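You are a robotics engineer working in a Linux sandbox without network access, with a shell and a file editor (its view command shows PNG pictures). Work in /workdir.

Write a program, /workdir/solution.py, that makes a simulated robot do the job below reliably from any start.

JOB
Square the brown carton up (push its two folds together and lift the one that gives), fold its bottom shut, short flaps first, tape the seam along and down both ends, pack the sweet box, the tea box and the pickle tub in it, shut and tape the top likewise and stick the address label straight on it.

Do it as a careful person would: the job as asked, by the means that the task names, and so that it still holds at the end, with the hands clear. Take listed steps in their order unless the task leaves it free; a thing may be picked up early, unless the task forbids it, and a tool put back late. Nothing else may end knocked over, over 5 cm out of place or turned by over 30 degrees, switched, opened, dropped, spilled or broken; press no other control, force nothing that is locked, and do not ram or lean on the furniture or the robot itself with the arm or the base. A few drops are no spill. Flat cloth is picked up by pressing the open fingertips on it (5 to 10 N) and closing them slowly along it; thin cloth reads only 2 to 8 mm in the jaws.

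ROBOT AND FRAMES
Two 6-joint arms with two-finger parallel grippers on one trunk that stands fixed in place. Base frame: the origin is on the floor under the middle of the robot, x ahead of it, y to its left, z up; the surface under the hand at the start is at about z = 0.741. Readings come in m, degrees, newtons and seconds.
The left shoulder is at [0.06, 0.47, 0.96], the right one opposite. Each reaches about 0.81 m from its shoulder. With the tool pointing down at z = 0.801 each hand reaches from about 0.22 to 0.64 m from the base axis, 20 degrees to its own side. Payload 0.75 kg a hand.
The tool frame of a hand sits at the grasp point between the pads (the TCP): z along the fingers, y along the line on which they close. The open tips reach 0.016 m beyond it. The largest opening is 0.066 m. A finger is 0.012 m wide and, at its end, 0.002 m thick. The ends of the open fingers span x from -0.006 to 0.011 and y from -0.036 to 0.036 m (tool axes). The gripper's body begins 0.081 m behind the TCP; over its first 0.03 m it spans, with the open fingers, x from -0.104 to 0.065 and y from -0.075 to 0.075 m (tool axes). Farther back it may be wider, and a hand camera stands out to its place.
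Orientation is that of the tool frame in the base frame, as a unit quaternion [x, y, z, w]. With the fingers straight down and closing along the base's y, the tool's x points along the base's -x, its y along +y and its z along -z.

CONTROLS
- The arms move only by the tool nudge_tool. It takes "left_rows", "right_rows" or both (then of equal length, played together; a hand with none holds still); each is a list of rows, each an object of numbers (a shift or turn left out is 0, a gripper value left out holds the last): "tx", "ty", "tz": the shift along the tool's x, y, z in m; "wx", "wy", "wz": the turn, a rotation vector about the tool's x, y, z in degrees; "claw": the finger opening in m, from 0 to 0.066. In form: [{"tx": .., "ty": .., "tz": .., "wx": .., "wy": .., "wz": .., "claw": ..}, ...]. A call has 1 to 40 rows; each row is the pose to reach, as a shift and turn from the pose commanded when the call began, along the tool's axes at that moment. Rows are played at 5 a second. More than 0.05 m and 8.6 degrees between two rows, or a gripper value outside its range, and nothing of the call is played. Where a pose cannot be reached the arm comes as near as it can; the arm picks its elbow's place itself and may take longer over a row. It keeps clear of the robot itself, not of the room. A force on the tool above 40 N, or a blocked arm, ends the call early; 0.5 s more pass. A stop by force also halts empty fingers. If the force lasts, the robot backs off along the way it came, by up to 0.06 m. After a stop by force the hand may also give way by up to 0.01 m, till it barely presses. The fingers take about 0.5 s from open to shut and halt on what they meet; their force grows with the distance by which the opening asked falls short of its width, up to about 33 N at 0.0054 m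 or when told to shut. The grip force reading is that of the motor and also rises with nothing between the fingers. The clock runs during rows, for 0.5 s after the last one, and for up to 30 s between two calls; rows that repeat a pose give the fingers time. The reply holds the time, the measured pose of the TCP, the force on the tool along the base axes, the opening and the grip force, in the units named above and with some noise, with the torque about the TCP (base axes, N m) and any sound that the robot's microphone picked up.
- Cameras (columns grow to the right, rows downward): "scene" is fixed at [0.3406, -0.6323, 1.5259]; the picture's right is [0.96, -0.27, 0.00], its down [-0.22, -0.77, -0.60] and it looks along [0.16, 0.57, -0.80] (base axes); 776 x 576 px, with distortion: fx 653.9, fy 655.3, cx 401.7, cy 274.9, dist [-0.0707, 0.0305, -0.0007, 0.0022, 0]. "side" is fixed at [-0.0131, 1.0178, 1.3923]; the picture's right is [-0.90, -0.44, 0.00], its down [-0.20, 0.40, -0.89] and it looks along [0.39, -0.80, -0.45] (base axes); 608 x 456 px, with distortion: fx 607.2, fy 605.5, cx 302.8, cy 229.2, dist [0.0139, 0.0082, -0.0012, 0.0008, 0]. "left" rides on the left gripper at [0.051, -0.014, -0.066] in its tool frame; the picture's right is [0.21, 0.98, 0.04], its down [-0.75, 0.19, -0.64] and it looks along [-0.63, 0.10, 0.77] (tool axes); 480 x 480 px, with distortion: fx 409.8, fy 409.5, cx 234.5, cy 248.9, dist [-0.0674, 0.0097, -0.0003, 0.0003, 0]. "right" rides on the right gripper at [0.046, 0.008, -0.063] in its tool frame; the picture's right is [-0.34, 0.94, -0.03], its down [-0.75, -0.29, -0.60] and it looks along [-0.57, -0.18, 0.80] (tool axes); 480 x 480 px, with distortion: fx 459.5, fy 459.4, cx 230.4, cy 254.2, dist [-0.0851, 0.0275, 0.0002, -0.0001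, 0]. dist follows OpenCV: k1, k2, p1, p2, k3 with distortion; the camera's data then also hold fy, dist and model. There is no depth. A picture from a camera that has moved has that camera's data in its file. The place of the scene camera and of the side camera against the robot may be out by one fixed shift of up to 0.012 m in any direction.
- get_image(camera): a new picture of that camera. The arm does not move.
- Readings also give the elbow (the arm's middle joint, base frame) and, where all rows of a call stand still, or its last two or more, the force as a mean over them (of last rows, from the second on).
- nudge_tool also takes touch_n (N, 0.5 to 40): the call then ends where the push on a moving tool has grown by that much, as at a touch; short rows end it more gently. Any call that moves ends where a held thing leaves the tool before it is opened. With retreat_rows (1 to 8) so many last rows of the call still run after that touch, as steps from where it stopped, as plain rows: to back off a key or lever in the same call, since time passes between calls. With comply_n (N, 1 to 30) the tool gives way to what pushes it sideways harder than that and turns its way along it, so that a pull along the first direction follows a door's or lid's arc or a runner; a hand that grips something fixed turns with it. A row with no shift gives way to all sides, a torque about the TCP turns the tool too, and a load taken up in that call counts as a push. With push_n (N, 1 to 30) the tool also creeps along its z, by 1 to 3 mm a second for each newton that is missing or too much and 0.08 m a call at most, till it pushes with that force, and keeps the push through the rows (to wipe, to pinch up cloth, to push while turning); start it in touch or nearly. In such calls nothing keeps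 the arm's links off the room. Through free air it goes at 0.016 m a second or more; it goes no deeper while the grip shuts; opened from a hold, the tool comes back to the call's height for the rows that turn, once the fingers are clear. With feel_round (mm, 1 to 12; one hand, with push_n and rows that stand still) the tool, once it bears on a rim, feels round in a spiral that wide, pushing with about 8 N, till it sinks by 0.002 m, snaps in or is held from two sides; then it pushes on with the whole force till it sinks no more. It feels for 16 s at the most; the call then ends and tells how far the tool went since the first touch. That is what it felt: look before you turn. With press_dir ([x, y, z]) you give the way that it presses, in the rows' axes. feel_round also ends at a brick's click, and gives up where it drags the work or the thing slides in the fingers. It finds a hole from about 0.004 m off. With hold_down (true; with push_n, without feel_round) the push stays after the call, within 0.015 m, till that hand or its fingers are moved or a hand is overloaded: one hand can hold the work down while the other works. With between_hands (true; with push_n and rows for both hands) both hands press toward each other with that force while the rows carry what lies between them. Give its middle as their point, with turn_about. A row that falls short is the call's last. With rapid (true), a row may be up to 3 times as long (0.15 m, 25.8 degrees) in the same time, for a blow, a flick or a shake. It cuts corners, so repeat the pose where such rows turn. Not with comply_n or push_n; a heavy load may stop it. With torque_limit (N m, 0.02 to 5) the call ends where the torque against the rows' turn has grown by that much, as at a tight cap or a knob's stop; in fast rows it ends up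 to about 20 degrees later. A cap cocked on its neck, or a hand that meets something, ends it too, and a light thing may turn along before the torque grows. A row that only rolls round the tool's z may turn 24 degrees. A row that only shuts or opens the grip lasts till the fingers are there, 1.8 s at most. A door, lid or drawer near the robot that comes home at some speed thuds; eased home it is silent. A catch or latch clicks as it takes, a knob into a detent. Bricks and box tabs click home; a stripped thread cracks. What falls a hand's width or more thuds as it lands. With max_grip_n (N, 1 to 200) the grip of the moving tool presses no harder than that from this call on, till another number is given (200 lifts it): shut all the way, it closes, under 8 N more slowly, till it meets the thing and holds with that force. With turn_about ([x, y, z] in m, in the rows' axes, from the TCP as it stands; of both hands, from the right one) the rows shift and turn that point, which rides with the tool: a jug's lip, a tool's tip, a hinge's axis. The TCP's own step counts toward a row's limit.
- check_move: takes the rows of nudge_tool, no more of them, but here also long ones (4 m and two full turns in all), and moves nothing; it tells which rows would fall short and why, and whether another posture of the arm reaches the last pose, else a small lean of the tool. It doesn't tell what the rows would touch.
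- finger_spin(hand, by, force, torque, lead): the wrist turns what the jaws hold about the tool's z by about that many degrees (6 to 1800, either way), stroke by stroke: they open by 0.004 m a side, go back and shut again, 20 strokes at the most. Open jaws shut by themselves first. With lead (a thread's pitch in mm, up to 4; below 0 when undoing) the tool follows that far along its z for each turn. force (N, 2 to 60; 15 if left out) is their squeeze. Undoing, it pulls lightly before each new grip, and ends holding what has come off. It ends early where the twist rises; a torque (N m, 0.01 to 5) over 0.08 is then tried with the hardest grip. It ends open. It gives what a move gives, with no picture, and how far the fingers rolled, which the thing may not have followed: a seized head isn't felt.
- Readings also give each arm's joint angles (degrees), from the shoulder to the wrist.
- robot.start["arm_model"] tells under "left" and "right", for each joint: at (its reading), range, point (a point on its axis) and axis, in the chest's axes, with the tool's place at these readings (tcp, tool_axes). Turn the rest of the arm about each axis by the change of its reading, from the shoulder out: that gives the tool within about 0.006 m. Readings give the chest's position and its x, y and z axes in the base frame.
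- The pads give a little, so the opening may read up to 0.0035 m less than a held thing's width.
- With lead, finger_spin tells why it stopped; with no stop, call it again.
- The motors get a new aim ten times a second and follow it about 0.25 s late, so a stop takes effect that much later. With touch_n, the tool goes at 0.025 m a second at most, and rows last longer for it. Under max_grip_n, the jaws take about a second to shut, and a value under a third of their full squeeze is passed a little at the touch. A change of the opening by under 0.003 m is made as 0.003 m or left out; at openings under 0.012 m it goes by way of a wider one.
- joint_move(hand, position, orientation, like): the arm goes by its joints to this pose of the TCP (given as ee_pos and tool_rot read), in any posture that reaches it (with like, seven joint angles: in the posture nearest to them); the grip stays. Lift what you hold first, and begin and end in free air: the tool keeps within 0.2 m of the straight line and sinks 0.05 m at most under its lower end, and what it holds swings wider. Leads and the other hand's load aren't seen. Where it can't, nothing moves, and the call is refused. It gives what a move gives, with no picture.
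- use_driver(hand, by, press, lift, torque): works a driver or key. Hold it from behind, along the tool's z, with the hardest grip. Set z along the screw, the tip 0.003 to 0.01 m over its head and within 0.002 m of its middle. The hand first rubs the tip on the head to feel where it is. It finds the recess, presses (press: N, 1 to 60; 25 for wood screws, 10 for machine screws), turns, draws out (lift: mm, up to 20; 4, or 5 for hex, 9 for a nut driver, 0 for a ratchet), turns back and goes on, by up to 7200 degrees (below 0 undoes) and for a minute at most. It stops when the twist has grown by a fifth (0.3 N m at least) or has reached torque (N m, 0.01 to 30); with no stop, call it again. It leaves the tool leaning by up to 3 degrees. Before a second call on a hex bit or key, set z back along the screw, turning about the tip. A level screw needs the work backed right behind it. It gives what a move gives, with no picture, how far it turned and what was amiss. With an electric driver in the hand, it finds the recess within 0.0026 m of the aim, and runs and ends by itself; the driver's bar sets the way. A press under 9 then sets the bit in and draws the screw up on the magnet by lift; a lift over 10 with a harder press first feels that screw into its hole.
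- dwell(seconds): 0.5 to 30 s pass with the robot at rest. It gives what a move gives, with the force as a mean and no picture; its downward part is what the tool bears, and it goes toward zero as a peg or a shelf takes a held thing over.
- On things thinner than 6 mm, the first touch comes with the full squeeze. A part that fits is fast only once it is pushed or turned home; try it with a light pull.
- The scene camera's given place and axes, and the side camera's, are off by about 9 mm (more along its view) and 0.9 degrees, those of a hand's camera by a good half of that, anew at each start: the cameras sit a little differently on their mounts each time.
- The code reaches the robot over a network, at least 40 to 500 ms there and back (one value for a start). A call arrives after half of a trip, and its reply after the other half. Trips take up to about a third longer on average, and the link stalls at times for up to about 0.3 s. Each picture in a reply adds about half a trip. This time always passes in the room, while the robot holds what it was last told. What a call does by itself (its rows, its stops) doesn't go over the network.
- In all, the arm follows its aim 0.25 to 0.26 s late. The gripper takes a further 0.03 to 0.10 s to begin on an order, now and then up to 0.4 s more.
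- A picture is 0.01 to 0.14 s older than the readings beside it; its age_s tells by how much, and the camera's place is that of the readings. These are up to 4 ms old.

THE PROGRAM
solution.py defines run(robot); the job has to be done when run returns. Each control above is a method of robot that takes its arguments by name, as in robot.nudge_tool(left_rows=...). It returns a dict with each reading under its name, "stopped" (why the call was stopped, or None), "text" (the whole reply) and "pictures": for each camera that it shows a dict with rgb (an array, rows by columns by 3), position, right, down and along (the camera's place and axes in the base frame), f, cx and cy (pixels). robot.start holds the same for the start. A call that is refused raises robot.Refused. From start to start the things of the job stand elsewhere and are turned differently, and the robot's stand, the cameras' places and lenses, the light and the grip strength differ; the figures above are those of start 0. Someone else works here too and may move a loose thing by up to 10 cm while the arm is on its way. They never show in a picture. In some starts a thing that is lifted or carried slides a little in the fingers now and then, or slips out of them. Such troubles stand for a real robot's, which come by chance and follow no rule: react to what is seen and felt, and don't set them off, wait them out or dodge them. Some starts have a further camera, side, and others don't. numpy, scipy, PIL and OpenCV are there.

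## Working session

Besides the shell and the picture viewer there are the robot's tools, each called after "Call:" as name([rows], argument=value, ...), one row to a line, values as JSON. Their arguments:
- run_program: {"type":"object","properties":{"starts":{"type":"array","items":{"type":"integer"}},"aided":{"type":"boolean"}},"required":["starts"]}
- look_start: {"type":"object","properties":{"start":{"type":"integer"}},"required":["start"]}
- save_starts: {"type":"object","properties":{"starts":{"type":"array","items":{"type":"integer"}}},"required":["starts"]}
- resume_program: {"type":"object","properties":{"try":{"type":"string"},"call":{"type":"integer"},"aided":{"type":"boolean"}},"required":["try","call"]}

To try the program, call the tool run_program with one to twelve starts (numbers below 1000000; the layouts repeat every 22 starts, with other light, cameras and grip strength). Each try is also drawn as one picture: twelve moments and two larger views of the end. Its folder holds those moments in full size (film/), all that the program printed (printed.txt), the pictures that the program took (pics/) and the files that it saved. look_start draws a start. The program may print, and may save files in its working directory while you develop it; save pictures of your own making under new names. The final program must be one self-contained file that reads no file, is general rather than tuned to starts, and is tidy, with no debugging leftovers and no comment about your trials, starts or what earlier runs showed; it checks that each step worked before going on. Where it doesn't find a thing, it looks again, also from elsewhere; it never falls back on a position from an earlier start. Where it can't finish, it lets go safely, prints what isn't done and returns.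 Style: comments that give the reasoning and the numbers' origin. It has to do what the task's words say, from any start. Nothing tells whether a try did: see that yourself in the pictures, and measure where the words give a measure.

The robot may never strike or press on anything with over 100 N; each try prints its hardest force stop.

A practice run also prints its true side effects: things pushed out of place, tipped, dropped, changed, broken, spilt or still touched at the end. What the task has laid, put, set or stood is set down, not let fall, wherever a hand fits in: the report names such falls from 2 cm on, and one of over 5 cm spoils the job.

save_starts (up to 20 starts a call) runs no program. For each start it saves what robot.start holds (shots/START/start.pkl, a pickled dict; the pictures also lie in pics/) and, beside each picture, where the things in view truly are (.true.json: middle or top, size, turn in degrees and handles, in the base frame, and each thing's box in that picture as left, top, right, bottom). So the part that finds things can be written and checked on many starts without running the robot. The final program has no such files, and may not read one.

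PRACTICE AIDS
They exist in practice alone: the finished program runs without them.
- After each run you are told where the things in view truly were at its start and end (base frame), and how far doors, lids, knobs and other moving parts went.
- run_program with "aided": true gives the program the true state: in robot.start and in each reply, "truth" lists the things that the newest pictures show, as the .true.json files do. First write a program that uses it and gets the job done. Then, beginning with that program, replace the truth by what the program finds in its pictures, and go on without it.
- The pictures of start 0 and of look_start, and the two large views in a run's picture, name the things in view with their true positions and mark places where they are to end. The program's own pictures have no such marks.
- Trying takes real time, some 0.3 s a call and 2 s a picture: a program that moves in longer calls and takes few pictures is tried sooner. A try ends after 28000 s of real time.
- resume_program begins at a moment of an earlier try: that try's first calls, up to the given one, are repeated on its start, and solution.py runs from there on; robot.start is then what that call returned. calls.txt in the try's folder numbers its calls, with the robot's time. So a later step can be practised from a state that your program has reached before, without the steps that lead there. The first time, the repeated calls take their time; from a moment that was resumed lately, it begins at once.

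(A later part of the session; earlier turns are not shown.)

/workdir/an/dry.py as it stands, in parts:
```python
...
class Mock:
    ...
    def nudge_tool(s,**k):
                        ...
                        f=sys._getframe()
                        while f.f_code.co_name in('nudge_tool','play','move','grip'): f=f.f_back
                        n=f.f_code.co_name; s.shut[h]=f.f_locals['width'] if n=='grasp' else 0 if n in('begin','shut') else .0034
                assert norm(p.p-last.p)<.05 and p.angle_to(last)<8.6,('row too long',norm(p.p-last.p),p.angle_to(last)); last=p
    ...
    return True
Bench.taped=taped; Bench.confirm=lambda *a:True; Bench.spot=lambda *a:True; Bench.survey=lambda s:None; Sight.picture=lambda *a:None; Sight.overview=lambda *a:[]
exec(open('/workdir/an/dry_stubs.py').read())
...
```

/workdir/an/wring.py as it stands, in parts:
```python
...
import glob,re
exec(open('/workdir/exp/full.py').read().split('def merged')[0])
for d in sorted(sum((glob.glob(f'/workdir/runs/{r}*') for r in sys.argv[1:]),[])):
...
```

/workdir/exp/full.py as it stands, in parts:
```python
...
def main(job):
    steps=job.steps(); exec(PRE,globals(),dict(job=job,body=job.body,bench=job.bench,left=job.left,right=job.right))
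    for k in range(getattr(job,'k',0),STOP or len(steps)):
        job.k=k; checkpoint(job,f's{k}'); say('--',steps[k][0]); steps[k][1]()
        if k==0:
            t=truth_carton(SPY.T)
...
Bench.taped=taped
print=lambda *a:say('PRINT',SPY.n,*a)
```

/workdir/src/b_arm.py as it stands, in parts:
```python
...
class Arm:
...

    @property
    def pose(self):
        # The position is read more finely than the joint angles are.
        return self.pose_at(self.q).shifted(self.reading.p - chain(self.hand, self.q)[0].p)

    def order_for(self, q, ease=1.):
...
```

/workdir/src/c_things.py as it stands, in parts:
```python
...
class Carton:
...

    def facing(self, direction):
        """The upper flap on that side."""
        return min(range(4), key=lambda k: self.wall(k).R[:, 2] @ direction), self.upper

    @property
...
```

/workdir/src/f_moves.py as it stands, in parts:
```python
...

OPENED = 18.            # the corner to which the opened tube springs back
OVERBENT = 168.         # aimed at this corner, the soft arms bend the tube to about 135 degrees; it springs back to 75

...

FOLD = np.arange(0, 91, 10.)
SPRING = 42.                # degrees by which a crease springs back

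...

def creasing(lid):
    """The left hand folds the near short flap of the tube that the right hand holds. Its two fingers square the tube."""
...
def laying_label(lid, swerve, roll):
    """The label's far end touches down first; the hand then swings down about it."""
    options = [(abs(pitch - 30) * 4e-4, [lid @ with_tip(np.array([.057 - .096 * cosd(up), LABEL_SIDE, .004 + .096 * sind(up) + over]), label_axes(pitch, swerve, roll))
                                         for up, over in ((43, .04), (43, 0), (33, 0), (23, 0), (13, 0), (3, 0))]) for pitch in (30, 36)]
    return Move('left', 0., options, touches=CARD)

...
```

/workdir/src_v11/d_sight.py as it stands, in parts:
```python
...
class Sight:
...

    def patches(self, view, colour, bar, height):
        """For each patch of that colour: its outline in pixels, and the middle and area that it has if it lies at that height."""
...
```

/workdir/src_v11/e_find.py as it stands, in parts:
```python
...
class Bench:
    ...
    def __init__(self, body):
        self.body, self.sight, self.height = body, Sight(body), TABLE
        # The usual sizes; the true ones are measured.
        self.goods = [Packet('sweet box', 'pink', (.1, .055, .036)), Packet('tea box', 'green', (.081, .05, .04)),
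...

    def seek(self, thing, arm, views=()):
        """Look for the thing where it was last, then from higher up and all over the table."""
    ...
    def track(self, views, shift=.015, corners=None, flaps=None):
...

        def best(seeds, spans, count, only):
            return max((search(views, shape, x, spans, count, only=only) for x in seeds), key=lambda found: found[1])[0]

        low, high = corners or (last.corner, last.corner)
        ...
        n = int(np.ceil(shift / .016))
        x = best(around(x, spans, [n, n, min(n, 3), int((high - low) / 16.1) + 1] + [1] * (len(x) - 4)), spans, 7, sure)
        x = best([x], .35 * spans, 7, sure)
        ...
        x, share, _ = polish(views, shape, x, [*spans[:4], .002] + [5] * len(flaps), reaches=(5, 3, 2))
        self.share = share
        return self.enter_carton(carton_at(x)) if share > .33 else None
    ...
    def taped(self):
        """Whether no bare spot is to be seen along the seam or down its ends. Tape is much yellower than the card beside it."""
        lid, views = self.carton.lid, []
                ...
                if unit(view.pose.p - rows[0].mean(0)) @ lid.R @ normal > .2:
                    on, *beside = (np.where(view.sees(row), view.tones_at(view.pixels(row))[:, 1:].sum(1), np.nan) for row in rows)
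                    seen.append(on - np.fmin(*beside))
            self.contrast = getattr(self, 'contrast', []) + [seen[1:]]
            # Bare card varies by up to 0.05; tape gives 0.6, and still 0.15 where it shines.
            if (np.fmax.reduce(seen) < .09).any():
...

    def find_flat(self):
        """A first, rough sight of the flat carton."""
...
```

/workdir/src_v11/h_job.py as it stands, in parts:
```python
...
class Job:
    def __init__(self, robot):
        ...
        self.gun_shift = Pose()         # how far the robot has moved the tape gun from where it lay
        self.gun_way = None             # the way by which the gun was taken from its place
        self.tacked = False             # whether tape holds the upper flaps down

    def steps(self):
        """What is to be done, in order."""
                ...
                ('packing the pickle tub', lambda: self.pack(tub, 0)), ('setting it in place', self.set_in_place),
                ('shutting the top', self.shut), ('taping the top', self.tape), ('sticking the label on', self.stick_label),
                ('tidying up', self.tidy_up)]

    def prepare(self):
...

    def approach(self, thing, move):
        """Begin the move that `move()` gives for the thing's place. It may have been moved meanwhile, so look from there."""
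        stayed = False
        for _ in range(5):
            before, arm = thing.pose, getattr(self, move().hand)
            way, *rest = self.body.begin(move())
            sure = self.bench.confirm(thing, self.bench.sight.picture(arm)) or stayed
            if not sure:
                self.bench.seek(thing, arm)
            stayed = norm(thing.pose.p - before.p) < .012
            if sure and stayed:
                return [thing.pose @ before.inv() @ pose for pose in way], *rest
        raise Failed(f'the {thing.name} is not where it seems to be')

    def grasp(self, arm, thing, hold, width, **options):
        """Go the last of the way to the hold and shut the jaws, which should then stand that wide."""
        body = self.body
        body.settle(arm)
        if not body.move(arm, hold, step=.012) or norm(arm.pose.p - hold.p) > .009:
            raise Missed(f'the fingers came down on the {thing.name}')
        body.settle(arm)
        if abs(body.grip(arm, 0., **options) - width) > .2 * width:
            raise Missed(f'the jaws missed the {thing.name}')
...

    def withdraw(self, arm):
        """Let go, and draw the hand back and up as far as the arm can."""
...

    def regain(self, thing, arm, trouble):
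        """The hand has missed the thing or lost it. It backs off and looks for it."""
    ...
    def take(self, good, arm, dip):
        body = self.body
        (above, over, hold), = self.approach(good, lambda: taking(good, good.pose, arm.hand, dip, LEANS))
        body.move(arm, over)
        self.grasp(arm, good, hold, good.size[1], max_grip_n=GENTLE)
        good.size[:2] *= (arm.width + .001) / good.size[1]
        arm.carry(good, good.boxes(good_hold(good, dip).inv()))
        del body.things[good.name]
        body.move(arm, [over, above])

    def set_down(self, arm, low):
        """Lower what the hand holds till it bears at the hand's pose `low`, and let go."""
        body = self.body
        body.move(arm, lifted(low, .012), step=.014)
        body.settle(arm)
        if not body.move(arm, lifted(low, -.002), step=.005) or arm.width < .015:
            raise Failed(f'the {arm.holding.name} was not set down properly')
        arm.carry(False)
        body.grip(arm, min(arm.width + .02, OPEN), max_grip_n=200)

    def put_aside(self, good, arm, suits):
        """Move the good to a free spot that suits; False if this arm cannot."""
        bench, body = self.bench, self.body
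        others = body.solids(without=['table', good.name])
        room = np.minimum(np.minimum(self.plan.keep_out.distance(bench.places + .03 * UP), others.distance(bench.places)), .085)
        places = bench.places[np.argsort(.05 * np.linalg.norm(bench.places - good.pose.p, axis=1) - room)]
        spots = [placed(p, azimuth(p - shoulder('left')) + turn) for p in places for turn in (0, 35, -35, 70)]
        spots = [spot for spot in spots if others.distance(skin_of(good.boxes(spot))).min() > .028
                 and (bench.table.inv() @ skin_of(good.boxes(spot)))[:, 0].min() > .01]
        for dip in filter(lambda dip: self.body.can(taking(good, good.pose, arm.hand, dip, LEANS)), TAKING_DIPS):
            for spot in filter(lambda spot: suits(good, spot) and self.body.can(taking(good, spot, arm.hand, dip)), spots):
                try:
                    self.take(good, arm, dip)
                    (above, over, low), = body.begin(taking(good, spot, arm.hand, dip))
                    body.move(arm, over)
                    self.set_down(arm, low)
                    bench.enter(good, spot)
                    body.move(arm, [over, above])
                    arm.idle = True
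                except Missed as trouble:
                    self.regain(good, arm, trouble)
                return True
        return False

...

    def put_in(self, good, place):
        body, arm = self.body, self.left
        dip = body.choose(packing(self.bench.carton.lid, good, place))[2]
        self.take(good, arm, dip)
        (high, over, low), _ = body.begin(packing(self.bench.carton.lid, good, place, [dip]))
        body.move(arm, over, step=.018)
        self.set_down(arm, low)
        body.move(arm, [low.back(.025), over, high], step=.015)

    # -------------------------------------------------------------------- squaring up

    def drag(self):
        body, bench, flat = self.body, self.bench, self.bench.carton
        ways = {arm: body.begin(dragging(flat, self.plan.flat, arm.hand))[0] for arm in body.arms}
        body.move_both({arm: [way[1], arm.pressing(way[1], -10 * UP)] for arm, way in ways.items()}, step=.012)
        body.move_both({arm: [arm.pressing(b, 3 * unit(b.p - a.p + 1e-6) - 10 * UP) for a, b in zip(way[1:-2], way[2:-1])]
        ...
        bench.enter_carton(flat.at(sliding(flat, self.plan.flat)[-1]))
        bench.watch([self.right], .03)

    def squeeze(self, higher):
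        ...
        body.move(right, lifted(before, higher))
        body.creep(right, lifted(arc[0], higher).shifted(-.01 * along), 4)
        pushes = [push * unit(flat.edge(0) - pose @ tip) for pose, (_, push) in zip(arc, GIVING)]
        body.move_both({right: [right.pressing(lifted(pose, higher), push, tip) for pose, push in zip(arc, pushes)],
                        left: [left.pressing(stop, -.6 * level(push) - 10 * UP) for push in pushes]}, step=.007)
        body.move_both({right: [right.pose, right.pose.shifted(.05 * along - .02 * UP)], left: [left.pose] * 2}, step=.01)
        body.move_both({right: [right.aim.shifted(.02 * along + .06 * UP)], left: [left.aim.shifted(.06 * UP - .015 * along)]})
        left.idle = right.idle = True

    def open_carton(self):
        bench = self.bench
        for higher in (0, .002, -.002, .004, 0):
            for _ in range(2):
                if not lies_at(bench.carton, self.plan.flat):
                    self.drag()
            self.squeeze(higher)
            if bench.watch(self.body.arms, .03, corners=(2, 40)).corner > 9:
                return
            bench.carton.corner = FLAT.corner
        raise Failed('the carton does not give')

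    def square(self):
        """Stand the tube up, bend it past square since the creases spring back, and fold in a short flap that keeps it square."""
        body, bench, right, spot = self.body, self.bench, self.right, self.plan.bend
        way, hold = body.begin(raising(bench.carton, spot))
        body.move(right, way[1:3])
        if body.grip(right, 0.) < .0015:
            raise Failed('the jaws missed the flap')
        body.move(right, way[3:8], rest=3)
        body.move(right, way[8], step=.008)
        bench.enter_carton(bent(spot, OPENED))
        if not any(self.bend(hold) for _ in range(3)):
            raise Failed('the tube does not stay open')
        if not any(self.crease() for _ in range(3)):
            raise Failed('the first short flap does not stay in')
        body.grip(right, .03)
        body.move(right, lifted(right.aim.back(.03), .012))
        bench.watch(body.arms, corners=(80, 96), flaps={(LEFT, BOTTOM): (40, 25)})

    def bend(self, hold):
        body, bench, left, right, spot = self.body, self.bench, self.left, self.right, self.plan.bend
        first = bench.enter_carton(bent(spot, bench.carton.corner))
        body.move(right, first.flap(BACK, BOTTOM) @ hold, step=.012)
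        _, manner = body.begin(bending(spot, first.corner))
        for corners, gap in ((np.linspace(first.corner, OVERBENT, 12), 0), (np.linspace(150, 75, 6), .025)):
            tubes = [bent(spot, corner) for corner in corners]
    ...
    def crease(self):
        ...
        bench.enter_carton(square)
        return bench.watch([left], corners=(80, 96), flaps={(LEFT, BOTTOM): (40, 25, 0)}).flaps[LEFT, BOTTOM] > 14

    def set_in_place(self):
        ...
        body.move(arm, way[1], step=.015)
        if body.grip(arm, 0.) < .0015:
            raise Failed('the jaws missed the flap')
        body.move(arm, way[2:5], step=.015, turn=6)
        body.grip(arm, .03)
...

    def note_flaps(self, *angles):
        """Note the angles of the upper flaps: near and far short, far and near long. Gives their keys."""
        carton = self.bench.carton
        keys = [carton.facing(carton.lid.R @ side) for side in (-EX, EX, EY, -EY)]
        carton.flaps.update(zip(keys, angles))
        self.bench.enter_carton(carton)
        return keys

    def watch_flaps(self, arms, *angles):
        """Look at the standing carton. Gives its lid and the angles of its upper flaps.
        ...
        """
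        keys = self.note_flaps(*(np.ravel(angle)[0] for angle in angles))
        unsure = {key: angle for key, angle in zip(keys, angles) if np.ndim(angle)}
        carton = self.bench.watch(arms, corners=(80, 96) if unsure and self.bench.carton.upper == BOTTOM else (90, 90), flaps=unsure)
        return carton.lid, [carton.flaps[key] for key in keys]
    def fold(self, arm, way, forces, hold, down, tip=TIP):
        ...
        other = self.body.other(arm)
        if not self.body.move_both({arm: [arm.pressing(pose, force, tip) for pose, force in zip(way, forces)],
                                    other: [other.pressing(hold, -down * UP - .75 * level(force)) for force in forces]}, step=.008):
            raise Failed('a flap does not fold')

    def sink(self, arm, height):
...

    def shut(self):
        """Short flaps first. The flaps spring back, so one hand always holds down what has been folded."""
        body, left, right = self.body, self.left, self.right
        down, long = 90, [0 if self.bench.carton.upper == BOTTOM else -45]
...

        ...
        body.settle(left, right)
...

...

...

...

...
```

```bash
cd /workdir && cat > /tmp/e2.py <<'EOF'
from ed import sub
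s=open('/workdir/src/h_job.py').read()
def cut(a,b,new):
    s=open('/workdir/src/h_job.py').read(); i=s.index(a); j=s.index(b,i) if b else len(s); open('/workdir/src/h_job.py','w').write(s[:i]+new+s[j:])
sub('h','''        self.gun_way = None             # the way by which the gun was taken from its place
        self.tacked = False             # whether tape holds the upper flaps down
''','''        self.tacked = False             # whether tape holds the upper flaps down
        self.label_manner = None        # how the hand has taken the label
''')
sub('h','''('sticking the label on', self.stick_label),
                ('tidying up', self.tidy_up)]
''','''('sticking the label on', self.stick_label)]

    def work(self):
        undone = [name for name, _ in itertools.dropwhile(lambda step: self.accomplish(*step), self.steps())]
        if self.bench.gun.pose and not self.accomplish('tidying up', self.tidy_up):
            undone.append('tidying up')
        print('Not done: ' + ', '.join(undone) if undone else 'The carton is packed, taped and labelled.')

    def accomplish(self, name, step):
        """Whether the step gets done. If it fails, for whatever reason, it is begun anew from the state that it has left."""
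        for attempt in range(4):
            try:
                if attempt and self.bench.carton:
                    self.look_again()
                step()
                return True
            except Exception as trouble:
                print(f'Trouble with {name}: {trouble}')
                self.let_go()
        return False

    def let_go(self):
        """Draw both hands out of the work, put back what they carry and park them."""
        arms = sorted(self.body.arms, key=lambda arm: bool(arm.holding))
        for arm in arms[::-1]:
            if not arm.idle:
                self.withdraw(arm)
        for arm in arms:
            with suppress(Failed):
                if arm.holding and arm.holding.home:
                    self.put_back(arm)
                self.body.park(arm)

    def look_again(self):
        """Find the carton in whatever shape it may have by now."""
        bench, arms, end = self.bench, self.body.arms, self.bench.carton.upper
        if not bench.carton.stands:
            if bench.watch(arms, .03, corners=(2, 40)).corner < GIVEN:
                bench.carton.corner = FLAT.corner
        else:
            flaps = {(k, end): np.arange(56, -57, -16) for k in (FRONT, BACK)} | {(k, end): np.arange(80, -1, -16) for k in (LEFT, RIGHT)}
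            squared = self.tacked or end == TOP
            bench.watch(arms, .03, corners=(90, 90) if squared else (12, 96), flaps={} if self.tacked else flaps)
''')
cut("    def approach(","    def grasp(",'''    def approach(self, thing, move):
        """Go to the second pose of the move that `move()` gives for the thing's place. Gives the move's poses.

        Someone may move the thing while the hand is on its way, so it looks from both poses.
        """
        bench, body, stayed = self.bench, self.body, False
        for _ in range(5):
            before, arm = thing.pose, getattr(self, move().hand)
            way, = body.begin(move())
            sure = bench.confirm(thing, bench.sight.picture(arm)) or stayed
            if sure and norm(thing.pose.p - before.p) < .012:
                way = [thing.pose @ before.inv() @ pose for pose in way]
                body.move(arm, way[1], step=.018)
                if sure := stayed or bench.lies_still(thing, bench.sight.picture(arm)):
                    return way
                body.move(arm, way[0])
            if not sure:
                bench.seek(thing, arm)
            stayed = not sure and norm(thing.pose.p - before.p) < .012
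        raise Failed(f'the {thing.name} is not where it seems to be')

''')
sub('h','''        if not body.move(arm, hold, step=.012) or norm(arm.pose.p - hold.p) > .009:''','''        with suppress(Stopped):
            body.move(arm, hold, step=.012)
        if norm(arm.pose.p - hold.p) > .009:''')
cut("    def withdraw(","    def regain(",'''    def set_down(self, arm, low):
        """Lower what the hand holds till it bears at the hand's pose `low`, and let go."""
        body = self.body
        body.move(arm, lifted(low, .012), step=.014)
        body.settle(arm)
        with suppress(Stopped):
            body.move(arm, lifted(low, -.002), step=.005)
        if arm.pose.p[2] > low.p[2] + .015:
            raise Failed(f'the {arm.holding.name} has caught on something')
        arm.carry(False)
        body.grip(arm, min(arm.width + .02, OPEN), max_grip_n=200)

    def put_back(self, arm):
        thing = arm.holding
        pose, (over, low, *away) = thing.home
        self.body.begin(Move(arm.hand, arm.width, [(0, [over, low])], touches=['table'], least=-.01))
        self.set_down(arm, low)
        self.bench.enter(thing, pose)
        self.body.move(arm, away)
        thing.home, arm.idle = None, True

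    def withdraw(self, arm):
        """Draw the hand back and up as far as the arm can. Unless it carries something, it opens a little first."""
        arm.idle = True
        with suppress(Failed):
            self.body.move(arm, arm.pose)
            if not arm.holding:
                self.body.grip(arm, min(arm.width + .025, OPEN), max_grip_n=200)
        for back, up in ((.03, 0), (.015, .05)):
            with suppress(Failed):
                self.body.move(arm, lifted(arm.aim.back(back), up), step=.012)

''')
cut("        body.move(arm, over)\n        self.grasp(arm, good","    def put_aside(",'''        self.grasp(arm, good, hold, good.size[1], max_grip_n=GENTLE)
        good.size[:2] *= (arm.width + .001) / good.size[1]
        good.home = good.pose, (over, hold, over, above)
        arm.carry(good, good.boxes(good_hold(good, dip).inv()))
        del body.things[good.name]
        body.move(arm, [over, above])

''')
sub('h','''                    (above, over, low), = body.begin(taking(good, spot, arm.hand, dip))
                    body.move(arm, over)
                    self.set_down(arm, low)
                    bench.enter(good, spot)
                    body.move(arm, [over, above])
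                    arm.idle = True
''','''                    (above, over, low), = body.begin(taking(good, spot, arm.hand, dip))
                    body.move(arm, over)
                    self.set_down(arm, low)
                    bench.enter(good, spot)
                    body.move(arm, [over, above])
                    arm.idle = True
''')
cut("    def put_in(","    # -------------------------------------------------------------------- squaring up",'''    def put_in(self, good, place):
        body, bench, arm, lid = self.body, self.bench, self.left, self.bench.carton.lid
        if bench.carton.covers(good.pose.p):
            return
        dip = body.choose(packing(lid, good, place), alone=True)[2]
        self.take(good, arm, dip)
        (high, over, low), _ = body.begin(packing(lid, good, place, [dip]))
        body.move(arm, over, step=.018)
        self.set_down(arm, low)
        good.pose = low @ good_hold(good, dip).inv()
        body.move(arm, [low.back(.025), over, high], step=.015)
        if not bench.packed(good):
            raise Missed(f'the {good.name} is not to be seen in the carton')

''')
sub('c','''    def facing(self, direction):''','''    def covers(self, point):
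        """Whether the point, seen from above, lies within the standing carton."""
        return (np.abs(self.lid.inv() @ [*point[:2], 0])[:2] < [LENGTH / 2, WIDTH / 2]).all()

    def facing(self, direction):''')
sub('h',"        bench.watch([self.right], .03)\n","        bench.watch([self.right], .03, corners=(2, 40) if flat.corner > GIVEN else None)\n")
sub('h','''        body.creep(right, lifted(arc[0], higher).shifted(-.01 * along), 4)
        pushes = [push * unit(flat.edge(0) - pose @ tip) for pose, (_, push) in zip(arc, GIVING)]
        body.move_both({right: [right.pressing(lifted(pose, higher), push, tip) for pose, push in zip(arc, pushes)],
                        left: [left.pressing(stop, -.6 * level(push) - 10 * UP) for push in pushes]}, step=.007)
''','''        pushes = [push * unit(flat.edge(0) - pose @ tip) for pose, (_, push) in zip(arc, GIVING)]
        with suppress(Stopped):
            body.creep(right, lifted(arc[0], higher).shifted(-.01 * along), 4)
            body.move_both({right: [right.pressing(lifted(pose, higher), push, tip) for pose, push in zip(arc, pushes)],
                            left: [left.pressing(stop, -.6 * level(push) - 10 * UP) for push in pushes]}, step=.007)
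''')
cut("    def open_carton(","        if not any(self.crease()",'''    def open_carton(self):
        """Drag the carton to where it can be squeezed, and squeeze it till it gives. If it slides off meanwhile, it is dragged back."""
        def handy(flat):
            return self.body.can(raising(flat, self.plan.bend)) if flat.corner > GIVEN else lies_at(flat, self.plan.flat)

        for higher in (0, .002, -.002, .004, 0):
            for _ in range(2):
                if not handy(self.bench.carton):
                    self.drag()
            if self.bench.carton.corner > GIVEN:
                return
            self.squeeze(higher)
            self.look_again()
        raise Failed('the carton does not give')

    def grip_flap(self, arm):
        if self.body.grip(arm, 0.) < .0015:
            raise Failed('the flap is not in the jaws')

    def square(self):
        """Stand the tube up, bend it past square since the creases spring back, and fold in a short flap that keeps it square."""
        body, bench, right, spot = self.body, self.bench, self.right, self.plan.bend
        if not bench.carton.stands:
            self.open_carton()
        corner = bench.carton.corner if bench.carton.stands else OPENED
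        if corner > SQUARISH and bench.carton.flaps[LEFT, BOTTOM] > CREASED:
            return
        way, hold = body.begin(raising(bench.carton, spot, corner))
        body.move(right, way[1:3])
        self.grip_flap(right)
        body.move(right, way[3:8], rest=3)
        body.move(right, way[8], step=.008)
        bench.enter_carton(bent(spot, corner))
        if corner < SQUARISH and not any(self.bend(hold) for _ in range(3)):
            raise Failed('the tube does not stay open')
''')
sub('h','''        if body.grip(right, 0.) < .0015:
            raise Failed('the jaws missed the flap')
        return tube.corner > 58''','''        self.grip_flap(right)
        return tube.corner > SQUARISH''')
sub('h',".flaps[LEFT, BOTTOM] > 14",".flaps[LEFT, BOTTOM] > CREASED")
sub('h','''        if body.grip(arm, 0.) < .0015:
            raise Failed('the jaws missed the flap')
''','''        self.grip_flap(arm)
''')
sub('f','''OPENED = 18.            # the corner to which the opened tube springs back
''','''GIVEN = 9.              # from this corner on, the carton has given
OPENED = 18.            # the corner to which it then springs back as a rule
SQUARISH = 58.          # from this corner on, a short flap goes in between the long ones
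CREASED = 14.           # and leaning in by so much, it keeps the tube square
''')
cut("    def note_flaps(","    def watch_flaps(",'''    def note_flaps(self, *angles):
        """Note the angles of the upper flaps: near and far short, far and near long."""
        carton = self.bench.carton
        carton.flaps.update(zip(carton.upper_flaps, angles))
        self.bench.enter_carton(carton)

''')
sub('h','''        keys = self.note_flaps(*(np.ravel(angle)[0] for angle in angles))
''','''        self.note_flaps(*(np.ravel(angle)[0] for angle in angles))
        keys = self.bench.carton.upper_flaps
''')
sub('c','''    def facing(self, direction):
        """The upper flap on that side."""
        return min(range(4), key=lambda k: self.wall(k).R[:, 2] @ direction), self.upper
''','''    @property
    def upper_flaps(self):
        """In the order of folding: near and far short, far and near long."""
        return [(min(range(4), key=lambda k: self.wall(k).R[:, 2] @ self.lid.R @ side), self.upper) for side in (-EX, EX, EY, -EY)]
''')
sub('h','''        if not self.body.move_both({arm: [arm.pressing(pose, force, tip) for pose, force in zip(way, forces)],
                                    other: [other.pressing(hold, -down * UP - .75 * level(force)) for force in forces]}, step=.008):
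            raise Failed('a flap does not fold')
''','''        self.body.move_both({arm: [arm.pressing(pose, force, tip) for pose, force in zip(way, forces)],
                             other: [other.pressing(hold, -down * UP - .75 * level(force)) for force in forces]}, step=.008)
''')
cut("    def shut(self):","        far, near = body.begin(far_short",'''    def shut(self):
        """Short flaps first. The flaps spring back, so one hand always holds down what has been folded.

        If the hands have had to let go, the far long flap may still lean in so far that it keeps the short ones down.
        """
        near, *others = (self.bench.carton.flaps[key] for key in self.bench.carton.upper_flaps)
        lid, rests = self.watch_flaps(self.body.arms, [near, near - 15, near + 15], *([angle] for angle in others))
        if rests[2] < 35:
            self.shut_short(lid, rests)
            lid, rests = self.watch_flaps([self.left], DOWN, DOWN, [rests[2]], [rests[3]])
            rests[2] = self.wring(lid, rests[2])
        self.shut_long(lid, rests)

    def shut_short(self, lid, rests):
        body, left, right = self.body, self.left, self.right
''')
sub('h',"[folding_force(lid, -EX, f, .052, rests[0]) * (f > rests[0]) for f in FOLD]","[closing_force(lid, -EX, f, .052, rests[0]) for f in FOLD]")
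sub('h',"[folding_force(lid, EX, f, .065) for f in FOLD[:-1]]","[closing_force(lid, EX, f, .065, rests[1]) for f in FOLD[:-1]]")
sub('f','''def creasing(lid):''','''def closing_force(lid, side, angle, out, rest):
    """The same for a push from outside, which meets the flap only where that stands."""
    return folding_force(lid, side, max(angle, rest), out, rest)


def creasing(lid):''')
sub('f',"FOLD = np.arange(0, 91, 10.)\n","DOWN = 90.                  # a shut flap's angle\nFOLD = np.linspace(0, DOWN, 10)\n")
cut("        lid, rests = self.watch_flaps([left], down, down, long, long)","        # The left hand, tilted",'''
    def wring(self, lid, rest):
        body, left = self.body, self.left
        way, = body.begin(wringing(lid, rest), .015)
        body.move(left, way[1], step=.015)
        body.settle(left)
        body.grip(left, 0.)
        body.move(left, way[2:-1], step=.01)
        body.grip(left, .024)
        body.move(left, way[-1])
        self.note_flaps(DOWN, DOWN, wrung(rest))
        return wrung(rest)

    def shut_long(self, lid, rests):
        body, left, right = self.body, self.left, self.right
        rest = min(rests[2], 35)
        way, = body.begin(far_long(lid, rest), .015)
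        hold = way[-1]
        self.fold(left, way[1:], [closing_force(lid, EY, f, out, max(rests[2], 20)) for f, out in long_fold(rest)], right.aim, 1)
        body.move(left, left.pressing(hold, -14 * UP))
        if not right.idle:
            body.move(right, [right.pose, right.pose.back(.12)])
        lid, rests = self.watch_flaps([right], DOWN, DOWN, DOWN, [rests[3]])
        _, y, z = lid.inv() @ left.pose @ FRONT_TIP
        if not .01 < y < .04 or abs(z) > .012:
            raise Failed('the left hand does not hold the far long flap down')

        way, = body.begin(near_long(lid, rests[3]))
        self.fold(right, way[1:], [closing_force(lid, -EY, f, out, rests[3]) for f, out in long_fold(rests[3])], hold, 14)
        body.move(right, right.pressing(way[-1], -14 * UP))

''')
sub('h','''        body.play({left: rows}, {left: [opening for opening, _ in stages]})
''','''        try:
            body.play({left: rows}, {left: [opening for opening, _ in stages]})
        except Stopped:
            body.move(left, rows[-1], claw=.048, rest=3)
''')
sub('h',"self.watch_flaps([right], down, down, down, down)","self.watch_flaps([right], DOWN, DOWN, DOWN, DOWN)")
cut("        way, = self.approach(gun","    def tidy_up(",'''        above, before, hold, over = self.approach(gun, lambda: taking_gun(gun.pose))
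        self.grasp(right, gun, hold, HANDLE)
        gun.home = gun.home or (gun.pose, (over, hold, before, above))
        right.carry(gun, gun.boxes(GUN_HOLD.inv()), (4., GUN_HOLD.inv() @ [.02, 0, .029]))
        del body.things[gun.name]
        body.move(right, over, step=.015)

''')
sub('h',"(above, over, hold), = self.approach","above, over, hold = self.approach")
sub('h','''        if not self.body.move(right, [right.pressing(rolling(lid, x, z, slope), lid.R @ [fx, 0, fz], roller)
                                      for x, z, slope, fx, fz in stations], step=step, turn=4):
            raise Failed('the tape gun was stopped')
''','''        self.body.move(right, [right.pressing(rolling(lid, x, z, slope), lid.R @ [fx, 0, fz], roller) for x, z, slope, fx, fz in stations], step=step, turn=4)
''')
sub('h','''        """Fetch the gun, run it over the seam and put it back. Each strip starts from a fresh grip, as the gun creeps in the jaws."""
        body, left, right, lid = self.body, self.left, self.right, self.bench.carton.lid
''','''        """Fetch the gun, run it over the seam and put it back; False if the strip was broken off.

        Each strip starts from a fresh grip, as the gun creeps in the jaws.
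        """
        body, left, right, lid, whole = self.body, self.left, self.right, self.bench.carton.lid, False
''')
sub('h','''            self.end_strip(near)
''','''            self.end_strip(near)
            whole = True
''')
sub('h',"            with suppress(OutOfReach):\n                body.move(right, [right.pose, right.pose.shifted(.025","            with suppress(OutOfReach, Stopped):\n                body.move(right, [right.pose, right.pose.shifted(.025")
cut("        self.put_gun_back()","        raise Failed('the tape does not cover",'''        self.put_back(right)
        return whole

    def tape(self):
        """If the strip is not seen to be whole, another one is laid over it. Two that both ran to their ends are trusted."""
        bench, strips = self.bench, 0
        if self.left.idle and not self.tacked:
            self.shut()
        for _ in range(4):
            strips += self.persist(bench.gun, self.right, self.lay_strip)
            bench.watch([arm for arm in self.body.arms if arm.idle])
            if strips == 2 or self.tacked and bench.taped():
                return
''')
sub('h','''        bench.enter_carton(goal)
        bench.watch(body.arms)''','''        self.tacked = False
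        bench.enter_carton(goal)
        bench.watch(body.arms)''')
sub('h','''        body, bench = self.body, self.bench
        goal = standing(self.plan.fill, upper=TOP)
''','''        body, bench, goal = self.body, self.bench, standing(self.plan.fill, upper=TOP)
        if bench.carton.upper == TOP:
            return
''')
cut("    def stick_label(self):",None,'''    def take_label(self):
        body, left, label = self.body, self.left, self.bench.label
        self.bench.seek(label, left)
        (_, pinch, peeled), *manner = body.begin(taking_label(label, self.bench.carton.lid, body.can), .02)
        body.settle(left)
        body.move(left, pinch, step=.008)
        body.settle(left)
        body.grip(left, 0.)
        self.label_manner = manner
        left.carry(label, [Box(pinch.inv() @ label.pose, (-.057, .057), (-.038, .038), label.size[2] + np.array([-.03, .005]))])
        body.move(left, peeled, step=.006)
        body.move(left, lifted(peeled, .04), step=.012)

    def lay_label(self):
        """The right hand holds the label's far end down while the left draws its lower finger off the glue."""
        body, left, lid = self.body, self.left, self.bench.carton.lid
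        way, = body.begin(laying_label(lid, *self.label_manner), .015)
        body.settle(left)
        body.move(left, way[1:], step=.006)
        left.carry(False)
        self.press_label(.03)
        body.move(left, lifted(way[-1], .006), claw=.012, rest=3)
        body.move(left, way[-1].shifted(lid.R @ [-.035, 0, .007]), step=.005)
        body.move(left, way[-1].shifted(lid.R @ [-.1, 0, .05]))
        body.park(left)
        self.lift_off(self.right, .03)

    def stick_label(self):
        if not self.label_manner:
            self.take_label()
        if self.left.holding:
            self.lay_label()
        for x in (0, -.033):
            self.press_label(x)
            self.lift_off(self.right, .03)
        if not self.bench.labelled():
            self.label_manner = None
            raise Failed('the label is not to be seen on the lid')


def run(robot):
    Job(robot).work()
''')
sub('h','''    def lift_off(self, arm):
        self.body.move(arm, [arm.pose, arm.pose.back(.07)], step=.015)''','''    def lift_off(self, arm, distance=.07):
        self.body.move(arm, [arm.pose, arm.pose.back(distance)], step=.015)''')
# ---- bench
sub('e',"        self.body, self.sight, self.height = body, Sight(body), TABLE\n","        self.body, self.sight, self.height, self.carton = body, Sight(body), TABLE, None\n")
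sub('e','''    def seek(self, thing, arm, views=()):''','''    def lies_still(self, thing, view):
        """Whether a view from too near to show its outline has the thing's colour where its top should be."""
        corners = thing.pose @ thing.corners(thing.size)
        top = corners[corners[:, 2] > corners[:, 2].max() - .001]
        return self.sight.share(view, thing.colour, np.concatenate([top + s * (top.mean(0) - top) for s in np.linspace(.25, .9, 6)])) > .7

    def seek(self, thing, arm, views=()):''')
sub('d','''    def patches(self, view, colour, bar, height):''','''    def share(self, view, colour, points):
        """Of those points that the view shows, the share that has this colour."""
        x, y = view.pixels(points[view.sees(points)]).astype(int).T
        return ((self.coloured(view, colour, 0) | self.coloured(view, colour, 1))[y, x].sum() + 1) / (len(x) + 1)

    def patches(self, view, colour, bar, height):''')
sub('e','''    def find_flat(self):''','''    def packed(self, good):
        view = self.sight.look(self.body.left, good.pose @ good.middle, .3, 0, 84)
        return any(self.carton.covers(patch[2]) for bar in (0, 1) for patch in self.patches(good, [view], bar))

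    def labelled(self):
        """Whether white is seen where the label should lie, clear of the tape, which may shine."""
        points = self.carton.lid @ block(np.linspace(-.04, .04, 9), LABEL_SIDE + np.linspace(0, .025, 4), (BOARD / 2,))
        return self.sight.share(self.sight.look(self.body.right, points.mean(0), .3, 0, 65), self.label.colour, points) > .4

    def find_flat(self):''')
sub('e','''                    on, *beside = (np.where(view.sees(row), view.tones_at(view.pixels(row))[:, 1:].sum(1), np.nan) for row in rows)
                    seen.append(on - np.fmin(*beside))''','''                    on, *beside = (np.where(view.sees(row)[:, None], view.tones_at(view.pixels(row)), np.nan) for row in rows)
                    seen += [np.fmax(*((on - card)[:, 1:].sum(1) for card in beside)), np.fmin(*((on - card)[:, 0] for card in beside)) / 2]''')
sub('e','''Tape is much yellower than the card beside it."""''','''Tape is yellower than the card beside it, or shines."""''')
sub('e',"# Bare card varies by up to 0.05; tape gives 0.6, and still 0.15 where it shines.","# Bare card varies by up to 0.05; tape gives 0.6, and still 0.15 where it begins to shine.")
# ---- harness
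sub('/workdir/exp/full.py',"steps=job.steps();","steps=job.steps()+[('tidying up',job.tidy_up)];")
sub('/workdir/exp/full.py',"say('--',steps[k][0]); steps[k][1]()","say('--',steps[k][0])\n        if not job.accomplish(*steps[k]): say('EXC gave up'); break")
sub('/workdir/exp/full.py',"print=lambda *a:say('PRINT',SPY.n,*a)",'''def print(*a):
    import traceback,sys; e=sys.exc_info(); more=''
    if e[1]: tb=traceback.extract_tb(e[2]); more='| '+'>'.join(x.name for x in tb[1:] if x.name in Job.__dict__)+' '+str([x.line[:70] for x in tb if x.name in Job.__dict__][-1:])+('' if isinstance(e[1],Failed) else ' BUG '+repr(e[1])+tb[-1].line)
    say('PRINT',SPY.n,re.sub(r'; the commanded pose.*|\\(the readings are from after the stop\\)','',' '.join(map(str,a)))[:170],more)
Carton.facing=lambda s,d:(min(range(4),key=lambda k:s.wall(k).R[:,2]@d),s.upper)
Job.label_manner=None
_share=Sight.share
def share(s,view,colour,points):
    v=_share(s,view,colour,points); say('share',SPY.n,colour,round(v,2),view.sees(points).sum(),len(points),'False' if v<.75 else ''); return v
Sight.share=share
_packed=Bench.packed
def packed(s,good):
    v=_packed(s,good); say('packed',SPY.n,good.name,v); return v
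Bench.packed=packed''')
sub('/workdir/an/dry.py',"Bench.confirm=lambda *a:True;","Sight.share=lambda *a:1; Bench.patches=lambda s,g,*a:[(0,0,g.pose.p)]; Job.tacked=False; Job.label_manner=None; Bench.confirm=lambda *a:True;")
sub('/workdir/an/dry.py',"in('nudge_tool','play','move','grip')","in('nudge_tool','play','move','grip','grip_flap')")
sub('/workdir/an/dry.py',"n in('begin','shut')","n in('begin','wring','shut_long')")
EOF
./py /tmp/e2.py && sh mk.sh full && time sh dryall.sh "" 0 1
```

```text
0 OK bottom [413,-60,-32] bend [433,-60,-65] flat [473,-160,-72] top [413,-40,-25] fill [393,20,-10] | t=871 n=394 cpu=21
1 OK bottom [380,-60,-25] bend [400,-80,-65] flat [420,-166,-72] top [400,-40,-25] fill [360,-20,-3] | t=820 n=367 cpu=17
real	0m22.055s
user	0m39.586s
sys	0m0.135s
```

```bash
cd /workdir && ./py - <<'EOF'
from ed import sub
sub('h','''        if left.idle:
            self.steady()
''','''        if left.idle:
            if not self.tacked:
                raise Failed('the flaps are no longer held down')
            self.steady()
''')
EOF
time sh dryall.sh "" 2 3 4 5 6 7 8 9 10 11 12 13 14 15 16 17 18 19 20 21; cat an/tr.py | head -30
```

```text
2 OK bottom [380,-80,-25] bend [360,-60,-65] flat [420,-265,-75] top [380,-80,-25] fill [340,-40,-3] | t=850 n=383 cpu=22
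3 OK bottom [380,-60,-25] bend [400,-60,-65] flat [420,-120,-72] top [400,-40,-25] fill [360,0,-18] | t=863 n=389 cpu=24
4 OK bottom [440,-100,-32] bend [460,-60,-65] flat [500,-160,-72] top [460,-60,-32] fill [400,20,-2] | t=898 n=408 cpu=32
5 FAIL 16 sticking the label on OutOfReach('an arm does not reach') stick_label>lay_label ['body.move(left, way[-1].shifted(lid.R @ [-.1, 0, .05]))']
6 OK bottom [380,-60,-25] bend [400,-60,-65] flat [550,-219,-73] top [400,-40,-25] fill [380,20,-18] | t=871 n=396 cpu=21
7 OK bottom [380,-60,-25] bend [360,-100,-72] flat [420,-160,-72] top [400,-80,-25] fill [340,-40,-3] | t=939 n=433 cpu=37
8 FAIL 1 planning where to work Failed('there is no room on the table to open the carton') prepare ['self.plan.make()']
9 OK bottom [454,-100,-32] bend [454,-60,-65] flat [512,-184,-87] top [454,-40,-32] fill [414,40,-2] | t=852 n=384 cpu=37
10 OK bottom [467,-100,-32] bend [467,-60,-65] flat [466,-194,-70] top [467,-60,-32] fill [427,40,-2] | t=879 n=403 cpu=36
11 OK bottom [380,-60,-25] bend [400,-60,-65] flat [420,-160,-72] top [380,-120,-25] fill [340,-60,5] | t=892 n=404 cpu=27
12 OK bottom [443,-100,-32] bend [463,-60,-65] flat [503,-140,-72] top [443,-40,-32] fill [403,20,-2] | t=868 n=392 cpu=19
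13 OK bottom [441,-100,-32] bend [461,-60,-65] flat [501,-160,-72] top [461,-60,-32] fill [401,20,-2] | t=865 n=391 cpu=28
14 OK bottom [380,-60,-25] bend [400,-60,-65] flat [440,-120,-72] top [400,-40,-25] fill [380,-20,5] | t=867 n=392 cpu=22
15 OK bottom [380,-60,-25] bend [400,-80,-72] flat [440,-160,-57] top [400,-40,-25] fill [340,-20,-10] | t=893 n=405 cpu=28
16 OK bottom [380,-60,-25] bend [400,-60,-65] flat [440,-160,-72] top [400,-40,-25] fill [380,-20,5] | t=913 n=418 cpu=20
17 OK bottom [392,-60,-25] bend [412,-60,-65] flat [452,-120,-72] top [412,-40,-25] fill [372,-20,-3] | t=867 n=392 cpu=20
18 OK bottom [380,-60,-25] bend [400,-60,-65] flat [400,-60,-64] top [400,-40,-25] fill [380,-20,5] | t=865 n=391 cpu=24
19 OK bottom [422,-60,-32] bend [422,-60,-65] flat [462,-140,-72] top [422,-40,-25] fill [382,0,-3] | t=863 n=391 cpu=21
20 OK bottom [340,-60,-25] bend [380,-60,-65] flat [440,-240,-72] top [380,-120,-25] fill [340,-40,-3] | t=881 n=396 cpu=33
21 OK bottom [431,-80,-32] bend [431,-80,-65] flat [471,-120,-72] top [451,-40,-32] fill [391,0,-10] | t=905 n=414 cpu=25
"""./py an/tr.py RUN N.. : tracker calls, fitted (red) and true (green)"""
from dev import *
def load(run,n):
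    ns,V,last,args,t,G,c=unp(glob.glob(f'/workdir/runs/{run}*/tr/{n}.pkl')[0]); views=[]
    for rgb,told,q,hand,focal,centre,dist,pose,robot in V:
        v=View.__new__(View); v.rgb,v.told,v.q,v.focal,v.centre,v.dist,v.pose,v.robot=rgb,told,q,focal,centre,dist,pose,robot; v.arm=hand; v.size=np.array(rgb.shape[1::-1])
        r,g,b=cv2.split(np.log(cv2.GaussianBlur(rgb.astype(np.float32),(0,0),.6)+6)); v.tones=np.dstack([(r+g+b)/3,r-g,g-b]); views.append(v)
    if t: t=t.at(G.inv()@t.pose); t.flaps={k:0 if np.isnan(a) else a for k,a in t.flaps.items()}
    return views,last,args,t,c
def draw(v,cs,crop=True):
    im=cv2.resize(v.rgb,None,fx=2,fy=2); P=[]
    for c,col in cs:
        if c is None: continue
        B=c.boxes()
        for b in B:
            pts=np.concatenate([b.pose@(np.linspace(p,q,25)*b.half) for p,q in(((-1,-1,-1),(1,-1,-1)),((1,-1,-1),(1,1,-1)),((1,1,-1),(-1,1,-1)),((-1,1,-1),(-1,-1,-1)))]); P.append(v.pixels(pts)*2)
            if col:
                for x,y in v.pixels(pts[v.sees(pts,B)])*2+.5: cv2.circle(im,(int(x),int(y)),1,col,-1)
    P=np.concatenate(P); lo=np.maximum(P.min(0)-40,0).astype(int); hi=(P.max(0)+40).astype(int)
    return im[lo[1]:hi[1],lo[0]:hi[0]] if crop else im
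if __name__=='__main__':
    ims=[]
    for n in sys.argv[2:]:
        views,last,args,t,c=load(sys.argv[1],n); ims+=[draw(v,[(t,(0,255,0)),(c or last,(255,0,0))]) for v in views]
    mont(ims,min(len(ims),4) if len(ims)!=6 else 3,420)
real	4m50.633s
user	9m30.039s
sys	0m0.794s
```

```bash
cd /workdir && ./py - <<'EOF'
from ed import sub
sub('f','''    """The label's far end touches down first; the hand then swings down about it."""
    options = [(abs(pitch - 30) * 4e-4, [lid @ with_tip(np.array([.057 - .096 * cosd(up), LABEL_SIDE, .004 + .096 * sind(up) + over]), label_axes(pitch, swerve, roll))
                                         for up, over in ((43, .04), (43, 0), (33, 0), (23, 0), (13, 0), (3, 0))]) for pitch in (30, 36)]
''','''    """The label's far end touches down first; the hand then swings down about it, and at last slides off its near end."""
    points = [np.array([.057 - .096 * cosd(up), LABEL_SIDE, .004 + .096 * sind(up)]) for up in (43, 33, 23, 13, 3)]
    points = [points[0] + .04 * UP, *points, points[-1] + [-.035, 0, .007], points[-1] + [-.055, 0, .035]]
    options = [(abs(pitch - 30) * 4e-4, [lid @ with_tip(point, label_axes(pitch, swerve, roll)) for point in points]) for pitch in (30, 36)]
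''')
sub('h','''        way, = body.begin(laying_label(lid, *self.label_manner), .015)
        body.settle(left)
        body.move(left, way[1:], step=.006)
''','''        (_, *way, off, away), = body.begin(laying_label(lid, *self.label_manner), .015)
        body.settle(left)
        body.move(left, way, step=.006)
''')
sub('h','''        body.move(left, way[-1].shifted(lid.R @ [-.035, 0, .007]), step=.005)
        body.move(left, way[-1].shifted(lid.R @ [-.1, 0, .05]))
''','''        body.move(left, off, step=.005)
        body.move(left, away, step=.012)
''')
EOF
sh dryall.sh "" 5 10; cat > an/again.py <<'EOF'
"""look_again's wide search on saved tracker calls"""
from an.tr import *
class B:
    enter_carton=lambda s,c:c
for run in sys.argv[1:]:
    for f in sorted(glob.glob(f'/workdir/runs/{run}/tr/*.pkl'),key=lambda f:int(os.path.basename(f)[:-4])):
        n=os.path.basename(f)[:-4]; views,last,args,t,c=load(run,n)
        if len(views)<3 or not last.stands or not t or t.flaps[FRONT,last.upper]>70: continue
        end=last.upper; b=B(); b.carton=last.at(last.pose.shifted([.012,-.01,0])); t0=time.time()
        flaps = {(k, end): np.arange(56, -57, -16) for k in (FRONT, BACK)} | {(k, end): np.arange(80, -1, -16) for k in (LEFT, RIGHT)}
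        c=Bench.track(b,views,.03,(90,90) if end==TOP else (12,96),flaps)
        print(run,n,f'{time.time()-t0:.0f}s {b.share:.2f}',c and (I((c.middle-t.middle)*1e3),round(c.corner-t.corner),I([c.flaps[k] for k in c.upper_flaps]),I([t.flaps[k] for k in t.upper_flaps])))
EOF
./py an/again.py 070_start29 070_start31 070_start34
```

```text
5 OK bottom [428,-60,-32] bend [428,-60,-65] flat [468,-120,-72] top [428,-40,-25] fill [388,0,-3] | t=839 n=377 cpu=23
10 OK bottom [467,-100,-32] bend [467,-60,-65] flat [466,-194,-70] top [467,-60,-32] fill [427,40,-2] | t=879 n=403 cpu=36
070_start29 232 2s 0.56 ('[-1,0,-1]', 0, '[54,1,-6,4]', '[54,0,-3,0]')
070_start29 247 2s 0.58 ('[1,-1,-2]', 1, '[57,-3,-7,3]', '[54,0,-3,0]')
070_start29 371 1s 0.54 ('[-1,0,1]', 2, '[0,-3,-1,1]', '[1,-1,0,0]')
070_start29 388 1s 0.58 ('[-1,-1,-1]', 2, '[10,-4,-47,-44]', '[1,-1,-45,-44]')
070_start29 458 1s 0.58 ('[-1,1,0]', 2, '[2,-4,-45,-43]', '[1,-1,-45,-44]')
070_start31 239 2s 0.72 ('[1,1,0]', -1, '[53,1,-5,1]', '[53,0,-4,0]')
070_start31 255 2s 0.62 ('[1,0,1]', 0, '[55,0,-5,1]', '[53,0,-4,0]')
070_start31 387 1s 0.25 None
070_start31 403 1s 0.20 None
070_start31 473 1s 0.46 ('[0,1,1]', 2, '[1,-1,-31,-45]', '[0,-1,-43,-45]')
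070_start34 177 2s 0.21 None
070_start34 194 1s 0.70 ('[1,1,3]', 0, '[54,-1,-1,-2]', '[52,0,-2,0]')
070_start34 320 1s 0.21 None
070_start34 337 1s 0.15 None
070_start34 408 1s 0.22 None
```

```bash
cd /workdir && cat > an/again.py <<'EOF'
"""tracker on saved calls, with the belief shifted: ./py an/again.py wide|same RUN.."""
from an.tr import *
class B:
    enter_carton=lambda s,c:c
rng=np.random.default_rng(0); N=bad=none=0; T0=time.time(); S=[]
for run in sys.argv[2:]:
    for f in sorted(glob.glob(f'/workdir/runs/{run}/tr/*.pkl'),key=lambda f:int(os.path.basename(f)[:-4])):
        n=os.path.basename(f)[:-4]; views,last,args,t,c0=load(f.split('/')[3]+'/../'+f.split('/')[3][:-1]+'['+f.split('/')[3][-1]+']',n) if 0 else load(f.split('/')[3],n)
        if not t: continue
        end=last.upper; b=B(); b.carton=last
        if sys.argv[1]=='wide':
            if len(views)<3 or not last.stands or t.flaps[FRONT,last.upper]>70: continue
            b.carton=last.at(last.pose.shifted([*rng.uniform(-.02,.02,2),0]))
            flaps = {k: [last.flaps[k]*0, *np.arange(-48 if k[0] in (FRONT,BACK) else 0, 81, 16)] for k in last.upper_flaps[::-1]}
            args=.03,(90,90) if end==TOP else (12,96),flaps
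        c=Bench.track(b,views,*args); N+=1; S.append(b.share); K=list(args[2] or {})
        if not c or norm(c.middle-t.middle)>.008 or abs(c.corner-t.corner)>6 or any(abs(c.flaps[k]-t.flaps[k])>9 for k in K):
            bad+=bool(c); none+=not c
            print(f.split('/')[3],n,len(views),f'{b.share:.2f}',c and (I((c.middle-t.middle)*1e3),round(c.corner-t.corner),I([c.flaps[k] for k in K]),I([t.flaps[k] for k in K])))
print(N,'bad',bad,'none',none,'shares',np.percentile(S,[0,5,50]),f'{(time.time()-T0)/N:.1f}s')
EOF
sed -i "s#runs/{run}\*/tr/{n}.pkl')\[0\]#runs/{run}/tr/{n}.pkl')[0]#" an/tr.py
./py an/again.py same '070*' | tail -12
./py - <<'EOF'
from ed import sub
sub('e','''        def best(seeds, spans, count, only):
            return max((search(views, shape, x, spans, count, only=only) for x in seeds), key=lambda found: found[1])[0]
''','''        def ranked(seeds, spans, count, only):
            return [x for x, _ in sorted((search(views, shape, x, spans, count, only=only) for x in seeds), key=lambda found: -found[1])]

        def refined(x, only):
            x = ranked([x], .35 * spans, 7, only)[0]
            for k, angles in enumerate(flaps.values()):
                swing = np.eye(len(x))[5 + k]
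                x = ranked([x + swing * (angle - angles[0]) for angle in angles], 9 * swing, 11, [unsure[k]])[0]
            return polish(views, shape, x, [*spans[:4], .002] + [5] * len(flaps), reaches=(5, 3, 2))[:2]
''')
s=open('src/e_find.py').read(); i=s.index("        x = best(around(x, spans"); j=s.index("        self.share = share")
open('src/e_find.py','w').write(s[:i]+'''        seeds = around(x, spans, [n, n, min(n, 3), int((high - low) / 16.1) + 1] + [1] * (len(x) - 4))
        x, share = max((refined(x, only) for only in [None] + [sure] * bool(flaps) for x in ranked(seeds, spans, 7, only)[:3]), key=lambda fit: fit[1])
'''+s[j:])
EOF
(./py an/again.py same '070*' | tail -12 > /tmp/a.txt &  ./py an/again.py wide '070*' | tail -14; wait; cat /tmp/a.txt)
```

```text
070_start5 146 2 0.48 ('[0,0,3]', -1, '[21]', '[53]')
070_start5 156 3 0.47 ('[2,0,5]', 1, '[24]', '[53]')
070_start35 203 3 0.58 ('[2,0,1]', 0, '[54,0,8,0]', '[52,0,-3,0]')
070_start5 411 2 0.38 ('[3,4,-4]', 2, '[-39,-49]', '[-46,0]')
070_start34 428 2 0.35 ('[4,2,1]', 2, '[-42,-53]', '[-44,0]')
070_start5 433 2 0.58 ('[3,2,-3]', 2, '[-46]', '[90]')
070_start34 449 2 0.63 ('[1,-1,-1]', 2, '[-44]', '[90]')
070_start29 478 2 0.46 ('[3,0,-5]', 2, '[-45,-47]', '[-44,0]')
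070_start31 491 2 0.40 ('[4,3,1]', 2, '[-40,-50]', '[-45,0]')
070_start29 497 2 0.60 ('[0,-1,-1]', 2, '[-42]', '[90]')
070_start31 512 2 0.45 ('[0,-1,1]', 2, '[-43]', '[90]')
102 bad 11 none 0 shares [0.35 0.42 0.58] 0.3s
070_start35 203 3 0.62 ('[2,0,1]', 0, '[0,-50,0,54]', '[0,-3,0,52]')
070_start34 320 3 0.60 ('[-2,-1,2]', 2, '[2,-1,-4,34]', '[-1,1,1,-1]')
070_start34 337 3 0.60 ('[0,1,1]', 2, '[-46,-44,-3,18]', '[-44,-44,1,-1]')
070_start35 349 3 0.38 ('[0,2,-2]', 2, '[79,-44,-5,84]', '[-44,-45,1,-1]')
070_start31 387 3 0.43 ('[-1,-1,1]', 2, '[2,-1,-3,24]', '[0,0,1,-1]')
070_start31 403 3 0.47 ('[0,1,0]', 2, '[-45,-44,-1,84]', '[-43,-45,1,-1]')
26 bad 6 none 0 shares [0.38 0.44 0.58] 3.8s
070_start5 146 2 0.48 ('[0,0,3]', -1, '[21]', '[53]')
070_start5 156 3 0.47 ('[2,0,5]', 1, '[24]', '[53]')
070_start35 203 3 0.71 ('[2,0,1]', 0, '[54,0,6,0]', '[52,0,-3,0]')
070_start5 411 2 0.42 ('[0,1,-2]', 2, '[-45,-46]', '[-46,0]')
070_start34 428 2 0.47 ('[2,-1,-1]', 2, '[-44,-46]', '[-44,0]')
070_start5 433 2 0.58 ('[3,2,-3]', 2, '[-46]', '[90]')
070_start34 449 2 0.63 ('[1,-1,-1]', 2, '[-44]', '[90]')
070_start29 478 2 0.54 ('[0,0,-3]', 2, '[-47,-44]', '[-44,0]')
070_start31 491 2 0.40 ('[4,3,1]', 2, '[-40,-50]', '[-45,0]')
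070_start29 497 2 0.60 ('[0,-1,-1]', 2, '[-42]', '[90]')
070_start31 512 2 0.45 ('[0,-1,1]', 2, '[-43]', '[90]')
102 bad 11 none 0 shares [0.36 0.44 0.58] 0.4s
```

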